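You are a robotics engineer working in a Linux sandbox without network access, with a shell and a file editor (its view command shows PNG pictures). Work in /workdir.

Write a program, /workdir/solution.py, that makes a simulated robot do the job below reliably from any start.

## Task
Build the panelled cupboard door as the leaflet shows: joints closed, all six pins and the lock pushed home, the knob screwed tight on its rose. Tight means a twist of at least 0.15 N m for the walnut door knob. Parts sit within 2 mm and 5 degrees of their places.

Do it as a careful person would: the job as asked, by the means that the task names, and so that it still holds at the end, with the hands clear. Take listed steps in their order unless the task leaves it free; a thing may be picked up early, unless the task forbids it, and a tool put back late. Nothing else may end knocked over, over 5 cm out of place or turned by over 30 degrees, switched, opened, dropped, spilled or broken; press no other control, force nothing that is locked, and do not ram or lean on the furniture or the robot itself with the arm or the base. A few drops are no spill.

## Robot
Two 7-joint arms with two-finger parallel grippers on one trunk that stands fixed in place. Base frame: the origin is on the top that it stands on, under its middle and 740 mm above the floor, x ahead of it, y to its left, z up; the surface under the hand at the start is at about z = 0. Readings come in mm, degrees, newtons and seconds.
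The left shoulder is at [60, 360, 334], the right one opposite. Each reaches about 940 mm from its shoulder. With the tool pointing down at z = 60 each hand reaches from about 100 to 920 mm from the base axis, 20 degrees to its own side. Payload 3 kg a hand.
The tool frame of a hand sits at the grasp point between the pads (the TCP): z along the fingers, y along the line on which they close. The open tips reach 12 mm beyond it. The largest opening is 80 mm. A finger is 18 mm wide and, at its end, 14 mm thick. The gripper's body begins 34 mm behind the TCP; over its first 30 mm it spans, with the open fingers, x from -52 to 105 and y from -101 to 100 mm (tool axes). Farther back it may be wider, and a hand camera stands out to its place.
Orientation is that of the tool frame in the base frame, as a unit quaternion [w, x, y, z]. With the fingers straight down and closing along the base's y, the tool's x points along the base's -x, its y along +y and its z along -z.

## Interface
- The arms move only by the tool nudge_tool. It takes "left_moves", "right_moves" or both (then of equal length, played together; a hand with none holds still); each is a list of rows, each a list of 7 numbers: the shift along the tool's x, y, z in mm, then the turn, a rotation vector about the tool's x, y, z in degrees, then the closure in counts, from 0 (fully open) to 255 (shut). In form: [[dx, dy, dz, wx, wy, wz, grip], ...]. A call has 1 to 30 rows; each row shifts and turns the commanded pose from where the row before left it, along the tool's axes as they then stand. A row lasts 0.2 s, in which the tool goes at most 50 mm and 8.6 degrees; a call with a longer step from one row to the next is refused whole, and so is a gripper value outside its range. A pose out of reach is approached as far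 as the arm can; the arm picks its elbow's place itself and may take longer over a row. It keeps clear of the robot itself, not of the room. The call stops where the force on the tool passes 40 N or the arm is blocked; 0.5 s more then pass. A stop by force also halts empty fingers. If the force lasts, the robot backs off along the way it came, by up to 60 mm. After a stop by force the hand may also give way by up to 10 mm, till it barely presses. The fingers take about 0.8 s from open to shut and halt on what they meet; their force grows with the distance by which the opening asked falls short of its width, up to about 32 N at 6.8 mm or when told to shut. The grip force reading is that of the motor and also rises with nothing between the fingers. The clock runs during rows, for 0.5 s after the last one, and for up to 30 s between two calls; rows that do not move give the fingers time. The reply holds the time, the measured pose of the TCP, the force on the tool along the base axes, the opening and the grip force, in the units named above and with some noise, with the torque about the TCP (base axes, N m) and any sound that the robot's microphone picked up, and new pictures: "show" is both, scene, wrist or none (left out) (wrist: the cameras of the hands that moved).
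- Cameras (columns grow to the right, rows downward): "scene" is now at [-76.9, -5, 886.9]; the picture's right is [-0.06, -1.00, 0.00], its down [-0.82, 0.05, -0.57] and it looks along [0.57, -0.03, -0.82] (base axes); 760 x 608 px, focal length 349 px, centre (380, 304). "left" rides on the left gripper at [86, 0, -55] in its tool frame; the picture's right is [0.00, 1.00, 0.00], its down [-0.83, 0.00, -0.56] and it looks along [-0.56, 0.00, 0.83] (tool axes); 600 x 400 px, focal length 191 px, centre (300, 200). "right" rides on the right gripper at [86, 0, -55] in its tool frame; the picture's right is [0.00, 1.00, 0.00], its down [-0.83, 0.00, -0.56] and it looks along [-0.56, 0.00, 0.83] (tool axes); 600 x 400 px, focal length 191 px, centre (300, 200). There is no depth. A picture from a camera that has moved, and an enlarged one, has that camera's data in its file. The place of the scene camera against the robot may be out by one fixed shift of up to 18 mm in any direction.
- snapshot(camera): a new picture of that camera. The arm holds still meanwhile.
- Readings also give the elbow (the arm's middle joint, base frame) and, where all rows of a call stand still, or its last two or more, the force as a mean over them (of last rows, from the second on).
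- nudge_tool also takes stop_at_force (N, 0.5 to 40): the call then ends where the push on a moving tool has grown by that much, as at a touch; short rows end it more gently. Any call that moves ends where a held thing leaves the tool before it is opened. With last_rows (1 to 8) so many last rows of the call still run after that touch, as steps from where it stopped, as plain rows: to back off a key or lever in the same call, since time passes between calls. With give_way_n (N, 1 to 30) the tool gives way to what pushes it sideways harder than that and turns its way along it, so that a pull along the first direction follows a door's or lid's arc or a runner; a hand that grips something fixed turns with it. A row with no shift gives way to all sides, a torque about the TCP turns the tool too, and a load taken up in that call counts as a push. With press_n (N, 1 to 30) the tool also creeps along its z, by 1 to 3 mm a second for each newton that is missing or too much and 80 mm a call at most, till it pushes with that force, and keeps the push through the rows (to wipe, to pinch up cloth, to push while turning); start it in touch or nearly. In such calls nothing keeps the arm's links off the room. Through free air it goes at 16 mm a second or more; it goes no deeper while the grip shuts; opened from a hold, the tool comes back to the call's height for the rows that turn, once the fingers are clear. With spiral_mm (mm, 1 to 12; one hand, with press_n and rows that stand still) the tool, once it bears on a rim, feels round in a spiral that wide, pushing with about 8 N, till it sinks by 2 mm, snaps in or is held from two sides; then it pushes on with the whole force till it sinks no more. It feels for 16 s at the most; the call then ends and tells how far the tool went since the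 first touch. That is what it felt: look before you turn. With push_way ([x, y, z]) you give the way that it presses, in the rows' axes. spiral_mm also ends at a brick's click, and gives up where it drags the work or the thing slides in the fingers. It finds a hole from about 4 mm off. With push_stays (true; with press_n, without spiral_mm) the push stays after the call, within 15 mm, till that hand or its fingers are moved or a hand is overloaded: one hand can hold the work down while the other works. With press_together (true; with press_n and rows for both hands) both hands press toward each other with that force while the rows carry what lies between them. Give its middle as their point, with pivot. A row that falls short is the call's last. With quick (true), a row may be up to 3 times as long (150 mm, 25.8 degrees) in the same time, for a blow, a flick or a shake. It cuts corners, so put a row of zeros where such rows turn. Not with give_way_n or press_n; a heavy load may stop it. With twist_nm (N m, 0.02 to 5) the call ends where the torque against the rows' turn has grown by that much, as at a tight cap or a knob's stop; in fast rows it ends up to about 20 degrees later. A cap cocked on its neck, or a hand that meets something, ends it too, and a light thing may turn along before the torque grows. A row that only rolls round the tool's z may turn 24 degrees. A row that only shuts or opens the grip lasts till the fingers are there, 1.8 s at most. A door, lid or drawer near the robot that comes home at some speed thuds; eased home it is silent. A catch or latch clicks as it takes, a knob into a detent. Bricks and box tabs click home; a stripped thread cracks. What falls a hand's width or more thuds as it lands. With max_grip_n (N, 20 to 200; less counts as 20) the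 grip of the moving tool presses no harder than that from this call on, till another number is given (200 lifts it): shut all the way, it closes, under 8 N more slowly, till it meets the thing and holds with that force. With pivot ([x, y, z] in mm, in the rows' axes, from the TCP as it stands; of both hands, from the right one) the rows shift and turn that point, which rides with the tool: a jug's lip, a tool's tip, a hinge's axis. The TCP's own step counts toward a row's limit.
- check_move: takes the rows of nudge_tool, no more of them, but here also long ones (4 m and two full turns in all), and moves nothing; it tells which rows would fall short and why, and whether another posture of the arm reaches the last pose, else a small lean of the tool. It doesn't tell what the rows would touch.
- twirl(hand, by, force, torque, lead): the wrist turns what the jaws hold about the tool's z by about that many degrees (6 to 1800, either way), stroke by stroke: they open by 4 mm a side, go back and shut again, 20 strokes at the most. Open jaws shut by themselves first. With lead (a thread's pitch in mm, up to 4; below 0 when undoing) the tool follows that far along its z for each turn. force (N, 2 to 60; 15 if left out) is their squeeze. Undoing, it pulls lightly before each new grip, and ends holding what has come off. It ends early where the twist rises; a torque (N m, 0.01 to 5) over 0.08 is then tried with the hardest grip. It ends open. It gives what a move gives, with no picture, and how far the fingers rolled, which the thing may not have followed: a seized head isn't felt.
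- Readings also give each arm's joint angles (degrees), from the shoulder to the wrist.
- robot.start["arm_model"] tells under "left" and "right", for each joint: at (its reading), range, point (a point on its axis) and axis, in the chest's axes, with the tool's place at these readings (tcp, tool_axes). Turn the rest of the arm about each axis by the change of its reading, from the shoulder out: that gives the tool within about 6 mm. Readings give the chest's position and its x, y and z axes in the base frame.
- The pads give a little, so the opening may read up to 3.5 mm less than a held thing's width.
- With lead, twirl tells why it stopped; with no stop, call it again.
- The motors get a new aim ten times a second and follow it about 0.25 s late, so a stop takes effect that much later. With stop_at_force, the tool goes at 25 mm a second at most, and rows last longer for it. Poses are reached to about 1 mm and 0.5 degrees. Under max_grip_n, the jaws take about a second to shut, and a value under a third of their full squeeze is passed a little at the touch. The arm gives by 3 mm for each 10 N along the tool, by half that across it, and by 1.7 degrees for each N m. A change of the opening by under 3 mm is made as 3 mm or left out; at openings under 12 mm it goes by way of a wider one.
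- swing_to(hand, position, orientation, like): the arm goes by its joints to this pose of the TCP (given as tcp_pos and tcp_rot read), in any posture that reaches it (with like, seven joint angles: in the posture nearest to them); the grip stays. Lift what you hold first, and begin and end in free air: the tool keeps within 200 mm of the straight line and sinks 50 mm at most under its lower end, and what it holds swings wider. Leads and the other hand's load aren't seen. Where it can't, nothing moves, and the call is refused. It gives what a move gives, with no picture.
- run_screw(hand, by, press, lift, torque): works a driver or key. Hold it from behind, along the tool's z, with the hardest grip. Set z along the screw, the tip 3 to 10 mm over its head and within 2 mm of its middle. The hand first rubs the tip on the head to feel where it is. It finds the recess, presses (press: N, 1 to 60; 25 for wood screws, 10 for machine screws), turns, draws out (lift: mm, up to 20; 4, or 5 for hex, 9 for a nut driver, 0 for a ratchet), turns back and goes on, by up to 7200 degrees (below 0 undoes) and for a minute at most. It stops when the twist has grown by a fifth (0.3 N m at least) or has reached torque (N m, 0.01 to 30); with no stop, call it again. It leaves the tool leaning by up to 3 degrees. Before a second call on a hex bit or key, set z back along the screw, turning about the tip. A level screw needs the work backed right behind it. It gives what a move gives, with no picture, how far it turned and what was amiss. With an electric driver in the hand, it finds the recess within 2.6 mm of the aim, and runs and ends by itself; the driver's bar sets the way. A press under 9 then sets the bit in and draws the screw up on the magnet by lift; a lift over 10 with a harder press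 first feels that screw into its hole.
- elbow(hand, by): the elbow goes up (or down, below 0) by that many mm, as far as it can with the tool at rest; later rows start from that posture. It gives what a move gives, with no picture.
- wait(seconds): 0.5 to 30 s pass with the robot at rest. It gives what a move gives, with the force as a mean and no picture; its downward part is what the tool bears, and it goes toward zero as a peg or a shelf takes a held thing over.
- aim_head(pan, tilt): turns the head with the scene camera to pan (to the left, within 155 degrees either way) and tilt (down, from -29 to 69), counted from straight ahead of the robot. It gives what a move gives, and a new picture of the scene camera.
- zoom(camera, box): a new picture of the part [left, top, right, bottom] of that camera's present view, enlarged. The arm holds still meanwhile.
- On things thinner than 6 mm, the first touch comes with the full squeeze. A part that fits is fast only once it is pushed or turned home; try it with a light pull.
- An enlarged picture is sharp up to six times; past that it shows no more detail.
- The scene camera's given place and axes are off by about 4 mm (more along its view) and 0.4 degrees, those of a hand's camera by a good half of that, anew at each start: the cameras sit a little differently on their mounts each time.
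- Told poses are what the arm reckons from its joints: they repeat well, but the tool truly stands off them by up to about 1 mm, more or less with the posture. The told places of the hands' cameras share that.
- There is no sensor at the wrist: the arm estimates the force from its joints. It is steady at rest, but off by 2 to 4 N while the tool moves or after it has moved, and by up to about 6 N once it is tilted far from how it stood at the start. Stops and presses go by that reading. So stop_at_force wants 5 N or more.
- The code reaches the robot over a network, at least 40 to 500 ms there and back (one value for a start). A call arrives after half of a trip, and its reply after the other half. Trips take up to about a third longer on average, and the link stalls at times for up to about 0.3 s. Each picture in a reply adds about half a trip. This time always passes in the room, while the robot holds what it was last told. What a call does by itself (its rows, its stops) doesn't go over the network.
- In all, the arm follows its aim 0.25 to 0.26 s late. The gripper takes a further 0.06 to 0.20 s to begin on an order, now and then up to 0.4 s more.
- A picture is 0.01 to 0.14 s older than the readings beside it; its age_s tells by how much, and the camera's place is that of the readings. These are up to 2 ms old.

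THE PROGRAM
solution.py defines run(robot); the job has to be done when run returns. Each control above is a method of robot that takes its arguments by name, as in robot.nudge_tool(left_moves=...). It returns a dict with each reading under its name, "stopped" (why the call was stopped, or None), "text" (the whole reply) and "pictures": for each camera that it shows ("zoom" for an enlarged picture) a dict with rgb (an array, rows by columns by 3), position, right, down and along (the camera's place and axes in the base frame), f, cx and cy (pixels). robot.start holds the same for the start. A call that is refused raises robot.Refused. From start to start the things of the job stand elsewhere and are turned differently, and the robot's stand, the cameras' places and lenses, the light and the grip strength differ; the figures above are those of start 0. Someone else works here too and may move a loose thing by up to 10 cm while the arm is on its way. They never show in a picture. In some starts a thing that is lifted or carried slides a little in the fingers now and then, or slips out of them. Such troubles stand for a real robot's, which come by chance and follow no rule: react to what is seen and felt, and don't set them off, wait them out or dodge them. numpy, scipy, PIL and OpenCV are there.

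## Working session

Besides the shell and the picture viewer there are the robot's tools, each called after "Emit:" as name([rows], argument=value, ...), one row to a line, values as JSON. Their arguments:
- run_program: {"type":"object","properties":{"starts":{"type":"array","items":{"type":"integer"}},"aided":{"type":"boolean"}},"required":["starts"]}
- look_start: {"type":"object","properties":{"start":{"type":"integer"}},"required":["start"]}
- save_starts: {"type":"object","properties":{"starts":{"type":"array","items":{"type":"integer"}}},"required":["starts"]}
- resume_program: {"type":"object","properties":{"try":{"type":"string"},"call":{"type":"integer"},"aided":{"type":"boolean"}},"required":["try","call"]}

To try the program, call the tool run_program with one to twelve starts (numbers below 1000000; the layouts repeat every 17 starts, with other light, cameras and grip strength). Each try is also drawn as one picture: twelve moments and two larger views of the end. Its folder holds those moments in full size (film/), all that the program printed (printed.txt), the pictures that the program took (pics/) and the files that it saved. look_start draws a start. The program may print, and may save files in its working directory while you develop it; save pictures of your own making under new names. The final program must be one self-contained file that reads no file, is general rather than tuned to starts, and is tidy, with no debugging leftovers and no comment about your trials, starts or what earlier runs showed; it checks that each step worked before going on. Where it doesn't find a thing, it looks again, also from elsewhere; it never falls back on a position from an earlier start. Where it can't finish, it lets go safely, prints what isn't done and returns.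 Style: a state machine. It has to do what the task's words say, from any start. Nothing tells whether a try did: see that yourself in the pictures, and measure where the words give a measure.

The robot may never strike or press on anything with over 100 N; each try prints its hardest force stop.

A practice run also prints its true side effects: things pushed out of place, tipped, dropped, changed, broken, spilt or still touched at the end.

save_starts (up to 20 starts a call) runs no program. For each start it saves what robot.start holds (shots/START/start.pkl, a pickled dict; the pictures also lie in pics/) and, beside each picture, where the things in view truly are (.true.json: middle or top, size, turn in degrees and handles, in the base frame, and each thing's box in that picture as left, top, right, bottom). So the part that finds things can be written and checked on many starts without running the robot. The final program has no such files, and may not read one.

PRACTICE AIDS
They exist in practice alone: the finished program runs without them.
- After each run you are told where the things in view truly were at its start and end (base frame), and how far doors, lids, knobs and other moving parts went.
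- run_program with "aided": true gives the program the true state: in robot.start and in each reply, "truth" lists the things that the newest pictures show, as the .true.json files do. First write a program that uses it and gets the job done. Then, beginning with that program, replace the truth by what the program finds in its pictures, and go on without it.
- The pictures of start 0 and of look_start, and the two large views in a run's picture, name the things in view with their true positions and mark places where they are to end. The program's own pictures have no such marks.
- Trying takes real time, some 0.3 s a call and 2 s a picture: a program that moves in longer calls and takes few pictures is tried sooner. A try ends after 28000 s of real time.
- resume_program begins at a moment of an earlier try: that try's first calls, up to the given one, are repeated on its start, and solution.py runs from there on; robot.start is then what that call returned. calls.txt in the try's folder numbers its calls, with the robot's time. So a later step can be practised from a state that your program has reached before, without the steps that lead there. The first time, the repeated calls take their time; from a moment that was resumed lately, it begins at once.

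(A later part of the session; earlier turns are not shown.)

```bash
cd /workdir && ls && wc -l src/*.py && cat src/a_geometry.py src/b_kit.py
```

```text
dev
pics
runs
shots
solution.py
src
start0
tmp
  122 src/a_geometry.py
  159 src/b_kit.py
  360 src/c_vision.py
  168 src/d_arm.py
  111 src/e_bench.py
  587 src/f_job.py
 1507 total
import itertools
from collections import Counter
from dataclasses import dataclass, field
from enum import Enum, auto

import cv2
import numpy as np
from scipy.optimize import least_squares
from scipy.spatial.transform import Rotation

# ---------------------------------------------------------------------------
# Geometry (millimetres and degrees)
# ---------------------------------------------------------------------------

AHEAD, LEFT, UP = np.eye(3)
FINGERS_DOWN = np.diag([-1.0, 1.0, -1.0])


def turn(vector):
    """Rotation matrix of a rotation vector."""
    return Rotation.from_rotvec(np.array(vector, float), degrees=True).as_matrix()


def turn_of(rot):
    """Rotation vector of a rotation matrix."""
    return Rotation.from_matrix(rot).as_rotvec(degrees=True)


def wrap(angle, low=-180.0):
    return (angle - low) % 360.0 + low


def length(vectors):
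    return np.linalg.norm(vectors, axis=-1)


def unit(vectors):
    return vectors / (length(vectors)[..., None] + 1e-12)


def angle_between(a, b):
    return np.degrees(np.arccos(np.clip(unit(a) @ unit(b), -1, 1)))


class Pose:
    """A rigid transform; `a @ b` chains poses or maps points."""

    def __init__(self, pos=(0, 0, 0), rot=None):
        self.pos = np.array(pos, float)
        self.rot = np.eye(3) if rot is None else rot

    def __matmul__(self, other):
        if isinstance(other, Pose):
            return Pose(self.pos + self.rot @ other.pos, self.rot @ other.rot)
        return self.pos + np.asarray(other, float) @ self.rot.T

    @property
    def inv(self):
        return Pose(-self.rot.T @ self.pos, self.rot.T)

    @property
    def axis(self):
        return self.rot[:, 2]

    @property
    def yaw(self):
        r = self.rot
        return np.degrees(np.arctan2(r[1, 0] - r[0, 1], r[0, 0] + r[1, 1]))

    @property
    def tilt(self):
        return angle_between(self.axis, UP)

    def moved(self, shift):
        return Pose(self.pos + shift, self.rot)

    def at_height(self, z):
        return Pose([*self.pos[:2], z], self.rot)

    def levelled(self, z):
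        return flat(*self.pos[:2], z, self.yaw)


def flat(x, y, z=0.0, yaw=0.0):
    return Pose([x, y, z], turn(UP * yaw))


def twist(vector):
    """Pose from a shift and a rotation vector."""
    return Pose(vector[:3], turn(vector[3:6]))


def tool(x, y, z, yaw=0.0, tilt=0.0):
    """Hand pose with the fingers down, tilted about the line they close on."""
    return Pose([x, y, z], turn(UP * yaw) @ turn(-LEFT * tilt) @ FINGERS_DOWN)


def box(xs, ys, zs):
    return np.array(list(itertools.product(xs, ys, zs)), float)


def rectangle(xs, ys, z):
    return np.array([[xs[0], ys[0], z], [xs[1], ys[0], z], [xs[1], ys[1], z], [xs[0], ys[1], z]], float)


def circle(radius, z, x=0.0, y=0.0, count=32):
    a = np.arange(count) * 2 * np.pi / count
    return np.stack([x + radius * np.cos(a), y + radius * np.sin(a), np.full(count, float(z))], axis=1)


def span(half):
    return (-half, half)


def gap(points, pose, boxes):
    """The least distance from the points to boxes that lie in the pose's frame; negative inside."""
    local = pose.inv @ points
    return min(np.maximum(one.min(axis=0) - local, local - one.max(axis=0)).max(axis=1).min(initial=np.inf) for one in boxes)


def grown(points, margin):
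    return np.vstack([points + shift for shift in rectangle(span(margin), span(margin), 0)])


# ---------------------------------------------------------------------------
# The kit. A part's frame has its origin under its middle; in the finished door
# its axes are the door's: x from the hanging to the closing stile, y along them.
# ---------------------------------------------------------------------------

BOARD_Z = 9.0
WOOD = 20.0
DOOR_Z = BOARD_Z + WOOD
JOINT_YS = (-89.0, -5.0, 84.0)
STUD = (3.0, -47.0)
LOCK_HOLE = (3.0, 40.0)
BOARD_IN_DOOR = flat(111, 0)
HALF_TURN = flat(0, 0, 0, 180)


def loop(points):
    """Closed line; lines run with the face that they bound on their left."""
    return np.vstack([points, points[:1]])


def spaced(lines):
    """Points and tangents about every 3 mm along the lines."""
    points, tangents = [], []
    for line in lines:
        for a, b in zip(line[:-1], line[1:]):
            count = max(1, int(length(b - a) / 3))
            points += [a + (b - a) * (i + 0.5) / count for i in range(count)]
            tangents += [unit(b - a)] * count
    return np.reshape(points, (-1, 3)), np.reshape(tangents, (-1, 3))


def filled(solid, pitch):
    """A grid of points that fills a box."""
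    ranges = zip(solid.min(axis=0), solid.max(axis=0))
    return box(*(np.linspace(low, high, int((high - low) / pitch) + 2) for low, high in ranges))


@dataclass(eq=False)
class Shape:
    """A kind of thing: its bulk as convex solids, its top edges as lines and holes."""
    material: str
    width: float
    face: float  # height of the outline that shows from above
    solids: list
    lines: list = field(default_factory=list)
    holes: list = field(default_factory=list)
    round: bool = False

    def __post_init__(self):
        self.corners = np.vstack(self.solids)
        self.height = self.corners[:, 2].max()
        self.middle = np.array([0, 0, self.height / 2])
        self.size = length(self.corners - self.middle).max()
        self.points, self.tangents = spaced(self.lines + [loop(hole)[::-1] for hole in self.holes])
        self.cloud = self.corners if self.round else np.vstack([filled(one, self.width / 5) for one in self.solids])
        self.bulk = np.vstack([self.cloud, self.points])

    def turned(self, vector):
        """The motion that turns the shape about its middle."""
        return Pose(self.middle, turn(vector)) @ Pose(-self.middle)


def rail_shape(width):
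    w, t = width / 2, width / 2 - 7
    half = [np.array(line, float) for line in (
        [[-43, -t - 1, WOOD], [-43, -w, WOOD], [43, -w, WOOD], [43, -t - 1, WOOD]],
        [[49, -t, 14], [67, -t, 14]], [[69, 2 - t, 12], [69, t - 2, 12]], [[67, t, 14], [49, t, 14]])]
    return Shape("oak", width, WOOD, [box(span(43), span(w), (0, WOOD)), box(span(69), span(t), (6, 14))],
                 half + [line * [-1, -1, 1] for line in half], [circle(4.18, 14, x, 0, 16) for x in span(56)])


def stile_shape(hole_x, more_solids=(), more_holes=()):
    return Shape("oak", 38, WOOD, [box(span(19), span(109), (0, WOOD)), *more_solids],
                 [loop(rectangle(span(19), span(109), WOOD))],
                 [circle(4.18, WOOD, hole_x, y, 16) for y in JOINT_YS] + list(more_holes))


def plate_shape(material, depth, breadth, height):
    xs, ys = span(depth / 2), span(breadth / 2)
    return Shape(material, depth, height, [box(xs, ys, (0, height))], [loop(rectangle(xs, ys, height))])


def turned_shape(material, profile, **edges):
    """A lathe-turned part from its (radius, height) profile."""
    solids = [np.vstack([circle(*a), circle(*b)]) for a, b in zip(profile[:-1], profile[1:]) if b[1] > a[1]]
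    radius, face = max(profile)
    return Shape(material, 2 * radius, face, solids, round=True, **edges)


BOARD = plate_shape("board", 340, 860, BOARD_Z)
EASEL_FOOT = plate_shape("paper", 190, 418, 2)
FENCE = plate_shape("oak", 43, 242, 15)
RACK = plate_shape("oak", 68, 110, 15)
PEG = turned_shape("oak", [(7, 0), (7, 14)])
HANGING = stile_shape(6)
CLOSING = stile_shape(-6, [box(span(2.5), span(2.5), (WOOD, 32)) + [*STUD, 0]], [circle(8.25, WOOD, *LOCK_HOLE, 16)])
TOP_RAIL, NARROW_RAIL, WIDE_RAIL = rail_shape(40), rail_shape(32), rail_shape(50)
PANEL = Shape("walnut", 59, 12, [box(span(48.5), span(29.5), (7, 13)), box(span(41), span(22), (0, WOOD))],
              [loop(rectangle(span(48.5), span(29.5), 12))])
PIN = turned_shape("red", [(2, 0), (4, 5), (4, 33.4), (3.4, 34)])
PIN_HEAD = turned_shape("red", [(4, 12), (4, 33.4), (3.4, 34)])
ROSE = turned_shape("brass", [(14, 0), (14, 2.8), (12.65, 4)], lines=[loop(circle(12.7, 4))], holes=[circle(2.9, 4, count=16)])
LOCK = turned_shape("brass", [(7.1, 0), (8, 1.5), (8, 18), (10.5, 18), (10.5, 26), (9.5, 27)], holes=[circle(5.65, 27, count=16)])
KNOB = turned_shape("walnut", [(9, 0), (9, 3), (6.8, 9), (6.8, 13), (14, 17), (14, 25), (11, 28.5), (4, 29.5)])

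FIXTURES = [(FENCE, flat(-11.5, 0, BOARD_Z)), (RACK, flat(144, 222, BOARD_Z)), (PEG, flat(233, 200, BOARD_Z))]
STORED_AT = {PIN: 12.0, ROSE: 19.0}  # heights in the rack and on the peg
GRIP_HEIGHT = {PANEL: 16.0, PIN: 34.0, ROSE: 10.0, LOCK: 31.7, KNOB: 26.0}


@dataclass(eq=False)
class Place:
    """Where a part belongs, in the door's frame, and how far it has got."""
    name: str
    shape: Shape
    home: Pose
    start: Pose  # where it is set down or has entered its hole
    room: list  # boxes that must be empty for the part and the fingers
    groove: int = 0  # the side, along y, of a rail's only groove
    at: Pose = None
    tight: bool = False
    done: bool = False

    @property
    def goals(self):
        """The poses at the start that look alike."""
        step = {CLOSING: 360, PIN: 30, ROSE: 30, KNOB: 30}.get(self.shape, 180)
        return [self.start @ flat(0, 0, 0, yaw) for yaw in range(0, 360, step)]


def slid_in(name, shape, x, y, start_x, finger_xs, groove=0):
    reach, side = shape.corners[:, :2].max(axis=0) + 6
    fingers = 62 if shape is CLOSING else side + 18
    room = [box((x, start_x + reach), (y - side, y + side), (0, 60)), box(finger_xs, (y - fingers, y + fingers), (0, 60))]
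    return Place(name, shape, flat(x, y, BOARD_Z), flat(start_x, y, BOARD_Z), room, groove)


def put_on(name, shape, x, y, z, rim):
    return Place(name, shape, flat(x, y, z), flat(x, y, rim - 4), [box(span(30), span(30), (DOOR_Z, 70)) + [x, y, 0]])


def leaflet():
    """The places in the leaflet's order; the hanging stile comes ready in its fence."""
    stud, lock_hole = np.add(STUD, (124, 0)), np.add(LOCK_HOLE, (124, 0))
    hanging = flat(0, 0, BOARD_Z)
    return [Place("hanging stile", HANGING, hanging, hanging, [], at=hanging, done=True),
            slid_in("narrow rail", NARROW_RAIL, 62, JOINT_YS[1], 100, (45, 135)),
            slid_in("top rail", TOP_RAIL, 62, JOINT_YS[0], 100, (45, 135), groove=1),
            slid_in("wide rail", WIDE_RAIL, 62, JOINT_YS[2], 100, (45, 135), groove=-1),
            slid_in("upper panel", PANEL, 62, -45, 184, (130, 225)),
            slid_in("lower panel", PANEL, 62, 35, 184, (130, 225)),
            slid_in("closing stile", CLOSING, 124, 0, 156, (124, 208)),
            *(put_on(f"pin {number}", PIN, x, y, 12, DOOR_Z)
              for number, (x, y) in enumerate(itertools.product((6, 118), JOINT_YS), 1)),
            put_on("rose", ROSE, *stud, DOOR_Z, 41),
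            put_on("lock", LOCK, *lock_hole, 11, DOOR_Z),
            put_on("knob", KNOB, *stud, 33, 41)]
```

```bash
cd /workdir && cat src/c_vision.py src/d_arm.py
```

```text
# ---------------------------------------------------------------------------
# Vision: shapes are searched for in a top view and then fitted to edges
# ---------------------------------------------------------------------------

CAMERA_MOUNT = Pose([86, 0, -55], np.array([[0, 1, 0], [-0.827, 0, -0.563], [-0.563, 0, 0.827]]).T)

# Brightness, yellowness and redness against the grey board, and how far they vary. Brass may glint.
MATERIALS = {"board": [((0.0, 0.0, 0.0), (0.7, 0.18, 0.1))],
             "paper": [((0.2, 0.2, 0.02), (0.6, 0.14, 0.06))],
             "oak": [((-0.1, 0.57, 0.105), (0.5, 0.1, 0.05))],
             "walnut": [((-0.5, 0.35, 0.2), (0.45, 0.11, 0.07))],
             "red": [((-0.6, 0.75, 0.6), (0.7, 0.3, 0.22))],
             "brass": [((-0.2, 0.85, 0.0), (0.9, 0.3, 0.06)), ((0.55, 0.3, -0.05), (0.18, 0.3, 0.08))]}
GOOD, FOUND = 0.85, 0.5  # support at which a search ends, and below which a fit is no find


def tint(rgb):
    """Logarithmic brightness, yellowness, and redness beyond that of brass."""
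    r, g, b = np.moveaxis(np.log(rgb + 12), -1, 0)
    yellow = (r + g) / 2 - b
    return np.stack([(r + g + b) / 3, yellow, r - g - 0.27 * yellow], axis=-1)


def likeness(tints, material, slack=1):
    distances = [length((tints - colour) / np.multiply(spread, slack)) for colour, spread in MATERIALS[material]]
    return np.exp(-0.5 * np.min(distances, axis=0) ** 2)


@dataclass
class Camera:
    """What is learnt about a camera: how it truly sits and how the board looks to it."""
    correction: Pose = field(default_factory=Pose)
    grey: tuple = (4.9, -0.04, -0.03)


def finger_solids(opening):
    """The two fingers as convex pieces in the tool frame."""
    half = opening / 2
    pad = box(span(9), (half, half + 14), (-9, 12.2))
    arm = np.vstack([rectangle(span(10), (half + 4, half + 17), -9), rectangle(span(11), (half + 10, half + 31), -34)])
    return [piece * [1, side, 1] for piece in (pad, arm) for side in (1, -1)]


class View:
    """A picture with its camera; `opening` is given for a hand's camera."""

    def __init__(self, picture, camera, opening=None):
        self.camera = camera
        self.told = Pose(picture["position"], np.array([picture["right"], picture["down"], picture["along"]]).T)
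        self.focal, self.centre = picture["f"], np.array([picture["cx"], picture["cy"]]) - 0.5
        self.rgb = cv2.GaussianBlur(np.asarray(picture["rgb"], np.float32)[..., :3], (0, 0), 0.8)
        self.floor = -np.inf  # what lies lower is sunk in something
        self.open = np.zeros(self.rgb.shape[:2], np.uint8)
        self.open[3:-3, 3:-3] = 1
        if opening is not None:
            self.open[max(0, int(self.centre[1] + 0.84 * self.focal)):] = 0
            hand = self.told @ CAMERA_MOUNT.inv
            self.hide([hand @ piece for piece in finger_solids(opening)])

    @property
    def pose(self):
        return self.told @ self.camera.correction

    def project(self, points):
        local = self.pose.inv @ points
        return self.centre + self.focal * local[..., :2] / np.maximum(local[..., 2:], 1.0)

    def rays(self, pixels):
        flat_rays = (pixels - self.centre) / self.focal
        return unit(np.concatenate([flat_rays, np.ones_like(flat_rays[..., :1])], axis=-1) @ self.pose.rot.T)

    def scale(self, point):
        """Pixels to the millimetre at a point."""
        return self.focal / max((self.pose.inv @ point)[2], 20.0)

    def mask(self, solids):
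        mask = np.zeros(self.rgb.shape[:2], np.uint8)
        for solid in solids:
            pixels = np.clip(self.project(solid), -4000, 4000)
            cv2.fillConvexPoly(mask, cv2.convexHull(np.round(pixels * 8).astype(np.int32)), 1, shift=3)
        return mask

    def hide(self, solids):
        self.open[cv2.dilate(self.mask(solids), np.ones((5, 5))) > 0] = 0

    def sees(self, pixels):
        return lookup(self.open, pixels, cv2.INTER_NEAREST) > 0

    def tints(self, points):
        """The tints at those of the points that are in sight."""
        pixels = self.project(points)
        return tint(lookup(self.rgb, pixels))[self.sees(pixels)]

    def balance(self, board_points):
        """Learn the board's grey; it is the least yellow thing at the points."""
        tints = self.tints(board_points)
        self.camera.grey = np.median(tints[tints[:, 1] < np.percentile(tints[:, 1], 10) + 0.15], axis=0)


def lookup(image, pixels, mode=cv2.INTER_LINEAR):
    """Values of an image at an array of pixel positions; zero outside it."""
    grid = np.clip(pixels, -9999, 9999).astype(np.float32).reshape(pixels.shape[0], -1, 2)
    return cv2.remap(image, grid[..., 0], grid[..., 1], mode).reshape(pixels.shape[:-1] + image.shape[2:])


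def silhouette(view, shape, pose):
    """Points and tangents, in the part's frame, of the outline that a view has of it."""
    points, tangents = [], []
    for solid in shape.solids:
        pixels = view.project(pose @ solid).astype(np.float32)
        hull = loop(solid[cv2.convexHull(pixels, clockwise=True, returnPoints=False)[:, 0]])
        steps = np.diff(hull, axis=0)
        counts = np.maximum(1, length(steps) // 1.5).astype(int)
        shares = np.concatenate([(np.arange(count) + 0.5) / count for count in counts])[:, None]
        points.append(np.repeat(hull[:-1], counts, axis=0) + shares * np.repeat(steps, counts, axis=0))
        tangents.append(np.repeat(unit(steps), counts, axis=0))
    points, tangents = np.vstack(points), np.vstack(tangents)
    pixels, normals = image_normals(view, pose, points, tangents)
    outer = lookup(view.mask([pose @ solid for solid in shape.solids]), pixels + 2 * normals, cv2.INTER_NEAREST) == 0
    return points[outer], tangents[outer]


def image_normals(view, pose, points, tangents):
    pixels = view.project(pose @ points)
    along = unit(view.project(pose @ (points + 0.1 * tangents)) - pixels)
    return pixels, along[:, ::-1] * [-1, 1]


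@dataclass
class Edges:
    """Model points, each with the plane through the camera in which its edge was found."""
    view: View
    points: np.ndarray
    planes: np.ndarray
    strength: np.ndarray

    def gaps(self, pose):
        return np.sum(self.planes * (pose @ self.points - self.view.pose.pos), axis=1)


def find_edges(view, shape, pose, reach):
    """Look for each visible edge of the shape within `reach` mm of where `pose` puts it."""
    points, tangents = shape.points, shape.tangents
    if angle_between(pose.axis, view.pose.pos - pose.pos) > 78:
        points, tangents = points[:0], tangents[:0]
    if shape.round:
        points, tangents = (np.vstack(pair) for pair in zip((points, tangents), silhouette(view, shape, pose)))
    if len(points) < 8:
        return None
    pixels, normals = image_normals(view, pose, points, tangents)
    seen = view.sees(pixels) & ((pose @ points)[:, 2] > view.floor)
    if seen.sum() < 8:
        return None
    points, pixels, normals = points[seen], pixels[seen], normals[seen]
    scale = view.scale(pose @ shape.middle)
    limit = max(2, int(reach * scale + 0.5))
    steps = np.arange(-limit - 4, limit + 5)
    across, along = normals[:, None] * steps[:, None], normals[:, None, ::-1] * [1, -1]
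    profile = np.mean([lookup(view.rgb, pixels[:, None] + across + side * along) for side in (-1.2, 0, 1.2)], axis=0)
    change = length(profile[:, 2:] - profile[:, :-2])
    before, here, after = change[:, 2:-4], change[:, 3:-3], change[:, 4:-2]
    inside, outside = tint(profile[:, 1:-7]), tint(profile[:, 7:-1])
    alike = likeness(inside - view.camera.grey, shape.material, (1.5, 2, 2.5))
    contrast = length((inside - outside) * [1, 2, 2])
    merit = (here >= before) * (here > after) * alike * contrast ** 2 / (contrast ** 2 + 0.2 ** 2)
    offsets = steps[4:-4]
    best = (np.arange(len(points)), np.argmax(merit * (here + 8) ** 0.5 * np.exp(-0.5 * (offsets / limit) ** 2), axis=1))
    bend = np.minimum(before[best] + after[best] - 2 * here[best], -1e-6)
    shift = offsets[best[1]] + np.clip(0.5 * (before[best] - after[best]) / bend, -0.5, 0.5)
    found = pixels + normals * shift[:, None]
    planes = unit(np.cross(view.rays(found - along[:, 0]), view.rays(found + along[:, 0])))
    return Edges(view, points, planes, merit[best])


@dataclass
class Fit:
    """A fitted pose and the share of the shape's visible edges that were found there."""
    shape: Shape
    pose: Pose
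    support: float = 0.0
    edges: list = field(default_factory=list)

    @property
    def evidence(self):
        return self.support ** 2 * sum(len(found.points) for found in self.edges)


def fit(views, shape, start, spread, reaches=(3, 3, 2, 1.2, 0.8), axes=np.eye(3)):
    """Fit a pose to the edges. `spread` says how far it may shift along and turn about `axes`."""
    pose, edges = start, []
    origin = start @ shape.middle
    for reach in reaches:
        edges = [found for found in (find_edges(view, shape, pose, reach) for view in views) if found]
        if not edges:
            return Fit(shape, pose)
        for _ in range(3):
            middle = pose @ shape.middle
            drift = np.r_[(middle - origin) @ axes, turn_of(pose.rot @ start.rot.T) @ axes]
            rows, targets = [np.diag(1 / np.array(spread, float))], [-drift / spread]
            for found in edges:
                gaps, noise = found.gaps(pose), 0.3 + 0.7 / found.view.scale(middle)
                weights = np.sqrt(found.strength / (1 + (gaps / max(0.4 * reach, noise)) ** 2) ** 2) / (2 * noise)
                levers = np.radians(np.cross(pose @ found.points - middle, found.planes))
                rows.append(np.hstack([found.planes @ axes, levers @ axes]) * weights[:, None])
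                targets.append(-gaps * weights)
            step = np.linalg.lstsq(np.vstack(rows), np.concatenate(targets), rcond=None)[0]
            rot = turn(axes @ step[3:]) @ pose.rot
            pose = Pose(middle + axes @ step[:3] - rot @ shape.middle, rot)
    hits = [(np.abs(found.gaps(pose)) < 0.3 + 0.7 / found.view.scale(pose.pos)) * np.minimum(found.strength / 0.4, 1)
            for found in edges]
    return Fit(shape, pose, float(np.concatenate(hits).mean()), edges)


def edge_layers(image):
    """Edge directions as doubled angles, of unit length where the edge is clear."""
    dx, dy = (np.atleast_3d(cv2.Sobel(image.astype(np.float32), cv2.CV_32F, *order)) / 8 for order in ((1, 0), (0, 1)))
    edges = np.sum((dx + 1j * dy) ** 2, axis=-1)
    return np.dstack([edges.real, edges.imag]) / (np.abs(edges)[..., None] + 0.06 ** 2)


def top_view(views, material, grid, pitch):
    """Edge directions and likeness to the material at a level grid of points."""
    tints, seen = np.zeros(grid.shape), np.zeros(grid.shape[:2], np.uint8)
    for view in views:
        pixels = view.project(grid)
        shown = view.sees(pixels)
        if shown.any():
            smooth = cv2.GaussianBlur(view.rgb, (0, 0), 0.3 * pitch * view.scale(grid.mean(axis=(0, 1))))
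            tints[shown], seen[shown] = tint(lookup(smooth, pixels)[shown]) - view.camera.grey, 1
    layers = np.dstack([edge_layers(tints * [1, 2, 2]), likeness(tints, material)])
    return cv2.GaussianBlur((layers * cv2.erode(seen, np.ones((3, 3)))[..., None]).astype(np.float32), (0, 0), 0.7)


def template(shape, pose, eye, pitch, half):
    """The layers of `top_view` as the shape alone would fill them; the grid lies at z = 0."""
    def painted(pieces):
        image = np.zeros((4 * half + 2, 4 * half + 2), np.uint8)
        for piece in (pose @ piece for piece in pieces):
            shadow = (eye + (piece - eye) * eye[2] / (eye[2] - piece[:, 2:]))[:, :2]
            cv2.fillConvexPoly(image, cv2.convexHull(np.round((shadow / pitch + half) * 16 + 4).astype(np.int32)), 255, shift=3)
        return cv2.resize(image, None, fx=0.5, fy=0.5, interpolation=cv2.INTER_AREA) / 255

    holes = painted(shape.holes if pose.tilt < 45 else [])
    inside = painted(shape.solids) * (1 - holes)
    top = inside if shape.round else painted([solid[solid[:, 2] == solid[:, 2].max()] for solid in shape.solids]) * (1 - holes)
    edges = edge_layers(0.1 * inside + 0.3 * top)
    around = cv2.dilate(inside, np.ones((9, 9))) - cv2.dilate(inside, np.ones((3, 3)))
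    return np.dstack([edges / length(edges).sum(), top / top.sum() - 0.5 * around / around.sum()]).astype(np.float32)


def search(views, shape, rest, frame, half, pitch):
    """Scores and poses of the shape, resting level with a frame and within `half` of it."""
    upright = rest.tilt < 45
    plane = frame.moved(UP * (shape.face if upright else shape.width / 2))
    margin, steps = int((shape.size + shape.height / 2) / pitch) + 4, int(half / pitch)
    line = np.arange(-steps - margin, steps + margin + 1) * pitch
    grid = np.dstack([*np.meshgrid(line, line), np.zeros((len(line), len(line)))])
    eye = views[0].pose.pos
    layers = top_view([view for view in views if length(view.pose.pos - eye) < 3], shape.material, plane @ grid, pitch)
    yaws = [0] if shape.round and upright else np.linspace(0, 360 if shape.round else 180, int(shape.size / pitch) + 2, endpoint=False)
    poses = [plane.inv @ frame @ flat(0, 0, 0, yaw) @ rest for yaw in yaws]
    scores = [cv2.matchTemplate(layers, template(shape, pose, plane.inv @ eye, pitch, margin), cv2.TM_CCORR) for pose in poses]
    best, which = np.max(scores, axis=0), np.argmax(scores, axis=0)
    window = int(max(shape.width / 2, 20) / pitch) | 1
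    return [(best[row, column], plane @ poses[which[row, column]].moved(grid[row + margin, column + margin]))
            for row, column in np.argwhere((best == cv2.dilate(best, np.ones((window, window)))) & (best > 0.25))]


def colour_share(views, shape, pose):
    """How much of the shape, placed at the pose, is in sight and has its material's colour."""
    middle = shape.cloud.mean(axis=0)
    points = pose @ (middle + 0.75 * (shape.cloud - middle))
    alike = [likeness(view.tints(points) - view.camera.grey, shape.material) for view in views]
    return float(np.concatenate(alike).sum() / max(sum(map(len, alike)), 0.7 * len(points)))


def stances(shape):
    """The ways in which a shape may rest: what shows of it, its pose, and variants with the same outline."""
    if shape in (BOARD, EASEL_FOOT, ROSE):
        return [(shape, Pose(), [Pose()])]
    if shape.round:
        lying = Pose(UP * shape.width / 2, turn(LEFT * 90)) @ Pose(-shape.middle)
        ways = [Pose(), shape.turned(AHEAD * 180)]
        return [(PIN_HEAD, Pose(), ways[:1]) if shape is PIN else (shape, Pose(), ways), (shape, lying, ways)]
    flips = [Pose(), HALF_TURN] if shape in (HANGING, CLOSING) else [Pose()]
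    leans = [0 * AHEAD, 12 * AHEAD, -12 * AHEAD, 12 * LEFT, -12 * LEFT]
    return [(shape, Pose(), [flip @ shape.turned(lean) for lean in leans for flip in flips])]


def same_place(shape, pose, other):
    """Whether a shape at a pose would be just another reading of a known thing."""
    offset = other.pose.inv @ pose @ shape.middle - other.shape.middle
    if shape.round or other.shape.round:
        return shape.round and other.shape.round and length(offset[:2]) < 0.5 * (shape.width + other.shape.width) + 4
    inside = np.all(np.abs(offset[:2]) < other.shape.corners[:, :2].max(axis=0))
    return inside and shape.material == other.shape.material and abs(wrap(4 * (pose.yaw - other.pose.yaw))) < 30


def locate(views, shape, frames, half, floors=(BOARD_Z,), wanted=1, known=(), spread=(8, 8, 4, 6, 6, 8)):
    """The best distinct fits of the shape within `half` of any of the frames, apart from the known things."""
    pitch = max(2 / max(view.scale(frames[0].pos) for view in views), shape.size / 45)
    reaches = max(pitch, 2) * np.array([2, 1.5, 1.5, 1, 0.6, 0.4])
    fits = []
    for (showing, rest, ways), floor in itertools.product(stances(shape), floors):
        spots = [spot for frame in frames for spot in search(views, showing, rest, frame.levelled(floor), half, pitch)]
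        spots = (pose for _, pose in sorted(spots, key=lambda spot: -spot[0])
                 if not any(same_place(shape, pose, other) for other in [*known, *fits] if other.support > GOOD))
        for spot in itertools.islice(spots, wanted + 5):
            for way in ways:
                one = fit(views, showing, spot @ way, spread, reaches)
                one.support *= min(1, colour_share(views, showing, one.pose) / 0.35) * (0.85 if one.pose.tilt > 45 else 1)
                one.shape = shape
                fits = distinct([*fits, one], wanted)
                if one.support > GOOD or one.support < 0.2:
                    break
            if len(fits) == wanted and fits[-1].support > GOOD:
                return fits
    return [one for one in fits if one.support > FOUND]


def distinct(fits, count):
    """The best of the fits that are not readings of one another."""
    kept = []
    for one in sorted(fits, key=lambda one: -one.support):
        if len(kept) < count and not any(same_place(one.shape, one.pose, other) for other in kept):
            kept.append(one)
    return kept


def camera_correction(fits, start):
    """How a hand's camera truly sits, from fits of one level, unmoved part seen from several sides."""
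    def misfit(x):
        pose, correction = flat(*x[6:8], start.pos[2], x[8]), twist(x[:6])
        gaps = [x[:3] / 3, x[3:6] / 0.4]
        for found in (found for one in fits for found in one.edges):
            local = (found.view.told @ correction).inv @ pose @ found.points
            gaps.append(np.sum(found.planes @ found.view.pose.rot * local, axis=1) * np.sqrt(found.strength))
        return np.concatenate(gaps)

    x = least_squares(misfit, np.r_[np.zeros(6), start.pos[:2], start.yaw], loss="soft_l1", f_scale=0.5).x
    return twist(x[:6]), flat(*x[6:8], start.pos[2], x[8])


def stripes(view, rail):
    """How unevenly the rail's side that faces the camera is lit from top to bottom; a groove shows so."""
    side = np.sign((rail.pose.inv @ view.pose.pos)[1])
    heights = np.linspace(3.5, 16.5, 27)
    face = box(np.linspace(-35, 35, 36), [side * rail.shape.width / 2], heights).reshape(36, 27, 3)
    profile = np.median(tint(lookup(view.rgb, view.project(rail.pose @ face)))[..., 0], axis=0)
    return np.std(profile - np.polyval(np.polyfit(heights, profile, 1), heights))


def slot_yaw(views, pose):
    """The direction of the dark key slot in an upright lock."""
    angles, radii = np.radians(np.arange(180)), np.r_[-3:-1:5j, 1:3:5j]
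    face = np.dstack([np.outer(np.cos(angles), radii), np.outer(np.sin(angles), radii), np.full((180, 10), LOCK.height)])
    light = sum(tint(lookup(view.rgb, view.project(pose @ face)))[..., 0].mean(axis=1) for view in views)
    return pose.yaw + np.degrees(np.angle(-light @ np.exp(2j * angles))) / 2


# ---------------------------------------------------------------------------
# The arms
# ---------------------------------------------------------------------------

FULL_OPENING = 80.0
TIP = 12.2
PAD = 9.0  # half the width of a finger
UPPER_ARM, FOREARM = 327.0, 393.0
TOUCH_N, FIRM_N = 6.0, 18.0


class Setback(Exception):
    """A step did not work out; the state machine recovers and tries again."""


def hand_boxes(opening):
    """The bulk of a hand in the tool frame: the pads first, then the fingers, body, camera and wrist."""
    half = opening / 2
    return [box(span(PAD), span(half + 14), (-9, TIP)), box(span(10.5), span(half + 24), (-21, -9)),
            box(span(11), span(half + 31), (-34, -21)), box(span(32), span(102), (-110, -34)),
            box((-52, 108), span(55), (-90, -45)), box(span(60), span(60), (-300, -90))]


def zoom_box(view, points):
    """The box of the picture's proportions that holds the points."""
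    pixels, size = view.project(points), np.array(view.rgb.shape[1::-1])
    low, high = np.clip(pixels.min(axis=0), 0, size), np.clip(pixels.max(axis=0), 0, size)
    extent = size * max(*(high - low) / size, 1 / 6)
    corner = np.clip((low + high - extent) / 2, 0, size - extent)
    return [int(value) for value in (*corner, *(corner + extent))]


def heading(hand):
    return Pose(rot=hand.rot @ FINGERS_DOWN).yaw


class Arm:
    """One arm with its gripper and camera. Every move starts from the measured pose."""

    def __init__(self, robot, side, readings):
        self.robot, self.side, self.readings = robot, side, readings
        self.sign = 1 if side == "left" else -1
        self.shoulder = np.array([60.0, 360.0 * self.sign, 334.0])
        self.home = tool(420, 480 * self.sign, 300)
        self.closure = 0
        self.camera = Camera()
        self.full_view = View(robot.start["pictures"][side], Camera())

    @property
    def pose(self):
        w, x, y, z = self.readings[f"{self.side}_tcp_rot"]
        return Pose(self.readings[f"{self.side}_tcp_pos"], Rotation.from_quat([x, y, z, w]).as_matrix())

    @property
    def opening(self):
        return self.readings[f"{self.side}_gripper_width"]

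    def holds(self, shape):
        return abs(self.opening - shape.width + 1) < 3 and self.readings[f"{self.side}_gripper_force"] > 8

    def easy_heading(self, point):
        """The hand's heading above a point with the wrist in the middle of its range."""
        x, y, _ = point - self.shoulder
        return np.degrees(np.arctan2(y, x)) - 45 * self.sign

    def roll(self, pose):
        """How far the wrist is turned from the middle of its range; near the ends its joint tells which."""
        roll = wrap(heading(pose) - self.easy_heading(pose.pos))
        now = self.sign * (self.readings[f"{self.side}_joint angles"][6] + 45)
        return now + wrap(roll - now) if abs(roll) > 160 else roll

    def wrist(self, pose):
        behind = pose.pos - 207 * pose.axis
        inward = (self.shoulder - behind) * [1, 1, 0]
        return behind + 88 * unit(inward - inward @ pose.axis * pose.axis)

    def forearm(self, pose):
        """Points from the wrist to the raised elbow."""
        wrist = self.wrist(pose)
        line, stretch = unit(self.shoulder - wrist), length(self.shoulder - wrist)
        along = (FOREARM ** 2 - UPPER_ARM ** 2 + stretch ** 2) / (2 * stretch)
        return np.linspace(wrist, wrist + along * line + max(0, FOREARM ** 2 - along ** 2) ** 0.5 * unit(UP - line[2] * line), 6)

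    def strain(self, pose):
        """Zero for an easy pose, infinite for one out of reach."""
        stretch, roll = length(self.wrist(pose) - self.shoulder), abs(self.roll(pose))
        if not 238 < stretch < 712 or roll > 158:
            return np.inf
        return max(0, stretch - 660, 290 - stretch) / 50 + max(0, roll - 120) / 40

    def path(self, start, goal, step, turn_step):
        """Poses on a line or, if the way is long, an arc round the shoulder. The hand turns the way it has room for."""
        ends = np.array([complex(*(pose.pos - self.shoulder)[:2]) for pose in (start, goal)])
        yaws = np.array([self.easy_heading(pose.pos) + self.roll(pose) for pose in (start, goal)])
        if abs(wrap(yaws[1] - yaws[0])) < 5 and abs(ends[1] - ends[0]) < 30:
            yaws[1] = yaws[0] + wrap(yaws[1] - yaws[0])
        leans = [turn_of(pose.rot @ FINGERS_DOWN @ turn(-UP * yaw)) for pose, yaw in zip((start, goal), yaws)]
        far = np.hypot(abs(np.log(ends[1] / ends[0])) * abs(ends).max(), goal.pos[2] - start.pos[2])
        count = int(np.ceil(max(far / step, (abs(yaws[1] - yaws[0]) + length(leans[1] - leans[0])) / turn_step, 1)))
        spots = np.linspace(start.pos, goal.pos, count + 1)
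        if abs(ends[1] - ends[0]) > 100:
            arc = np.exp(np.linspace(*np.log(ends), count + 1))
            spots[:, :2] = self.shoulder[:2] + np.c_[arc.real, arc.imag]
        turns = zip(np.linspace(*leans, count + 1), np.linspace(*yaws, count + 1))
        return [Pose(spot, turn(lean) @ turn(UP * yaw) @ FINGERS_DOWN) for spot, (lean, yaw) in zip(spots, turns)][1:]

    def rows(self, goals, step, turn_step, pause):
        """Rows through the goals, with `pause` still rows at each so that no corner is cut."""
        poses = [self.pose]
        for goal in goals:
            poses += self.path(poses[-1], goal, step, turn_step) + [goal] * pause
        changes = (a.inv @ b for a, b in zip(poses[:-1], poses[1:]))
        return [[*change.pos.tolist(), *turn_of(change.rot).tolist(), self.closure] for change in changes]

    def send(self, rows, **options):
        """Play rows; returns why they were stopped, if they were."""
        for first in range(0, len(rows), 30):
            self.readings.update(self.robot.nudge_tool(**{f"{self.side}_moves": rows[first:first + 30]}, **options))
            if self.readings["stopped"]:
                break
        return self.readings["stopped"]

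    def reaches(self, *goals):
        try:
            return "fall short" not in self.robot.check_move(**{f"{self.side}_moves": self.rows(goals, 160, 60, 0)})["text"]
        except self.robot.Refused:
            return False

    def move(self, *goals, step=40, touch=None):
        """Go through the goals. With `touch` (N) stop at a contact; returns whether there was one."""
        stop = self.send(self.rows(goals, step, 8, 1), **({"stop_at_force": touch} if touch else {}))
        if stop and not (touch and "as much as was asked" in stop):
            raise Setback(stop)
        miss = self.pose.inv @ goals[-1]
        if not stop and (length(miss.pos) > 5 or length(turn_of(miss.rot)) > 4):
            raise Setback(f"the {self.side} arm fell short of its goal")
        return bool(stop)

    def feel(self, goal, way, touch=TOUCH_N, beyond=5.0):
        """Go along `way` to a touch near the goal, slowly at the last; returns how far short of it that came."""
        far = (goal.pos - self.pose.pos) @ way > 9
        if not (far and self.move(goal.moved(-6 * way), step=5, touch=touch)):
            self.move(goal.moved(beyond * way), step=1.5, touch=touch)
        return (goal.pos - self.pose.pos) @ way

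    def grip(self, opening):
        closure = int(np.clip(round(255 * (1 - opening / FULL_OPENING)), 0, 255))
        if closure != self.closure or abs(self.opening - opening) > 2:
            self.closure = closure
            self.send([[0] * 6 + [closure]])

    def raise_elbow(self):
        if self.readings[f"{self.side}_elbow"][2] < self.forearm(self.pose)[-1, 2] - 12:
            self.readings.update(self.robot.elbow(hand=self.side, by=200))

    def would_show(self, pose, points):
        """Whether the camera would have the points in sight, in front of the fingers."""
        self.full_view.told = pose @ CAMERA_MOUNT
        pixels, fingers = self.full_view.project(points), self.full_view.project(pose @ [PAD, 0, TIP])
        return np.all((pixels > 10) & (pixels < [2 * fingers[0] - 10, fingers[1]]))

    def look(self, points):
        """An enlarged picture of the points."""
        self.full_view.told = self.pose @ CAMERA_MOUNT
        reply = self.robot.zoom(camera=self.side, box=zoom_box(self.full_view, points))
        return View(reply["pictures"]["zoom"], self.camera, self.opening)
```

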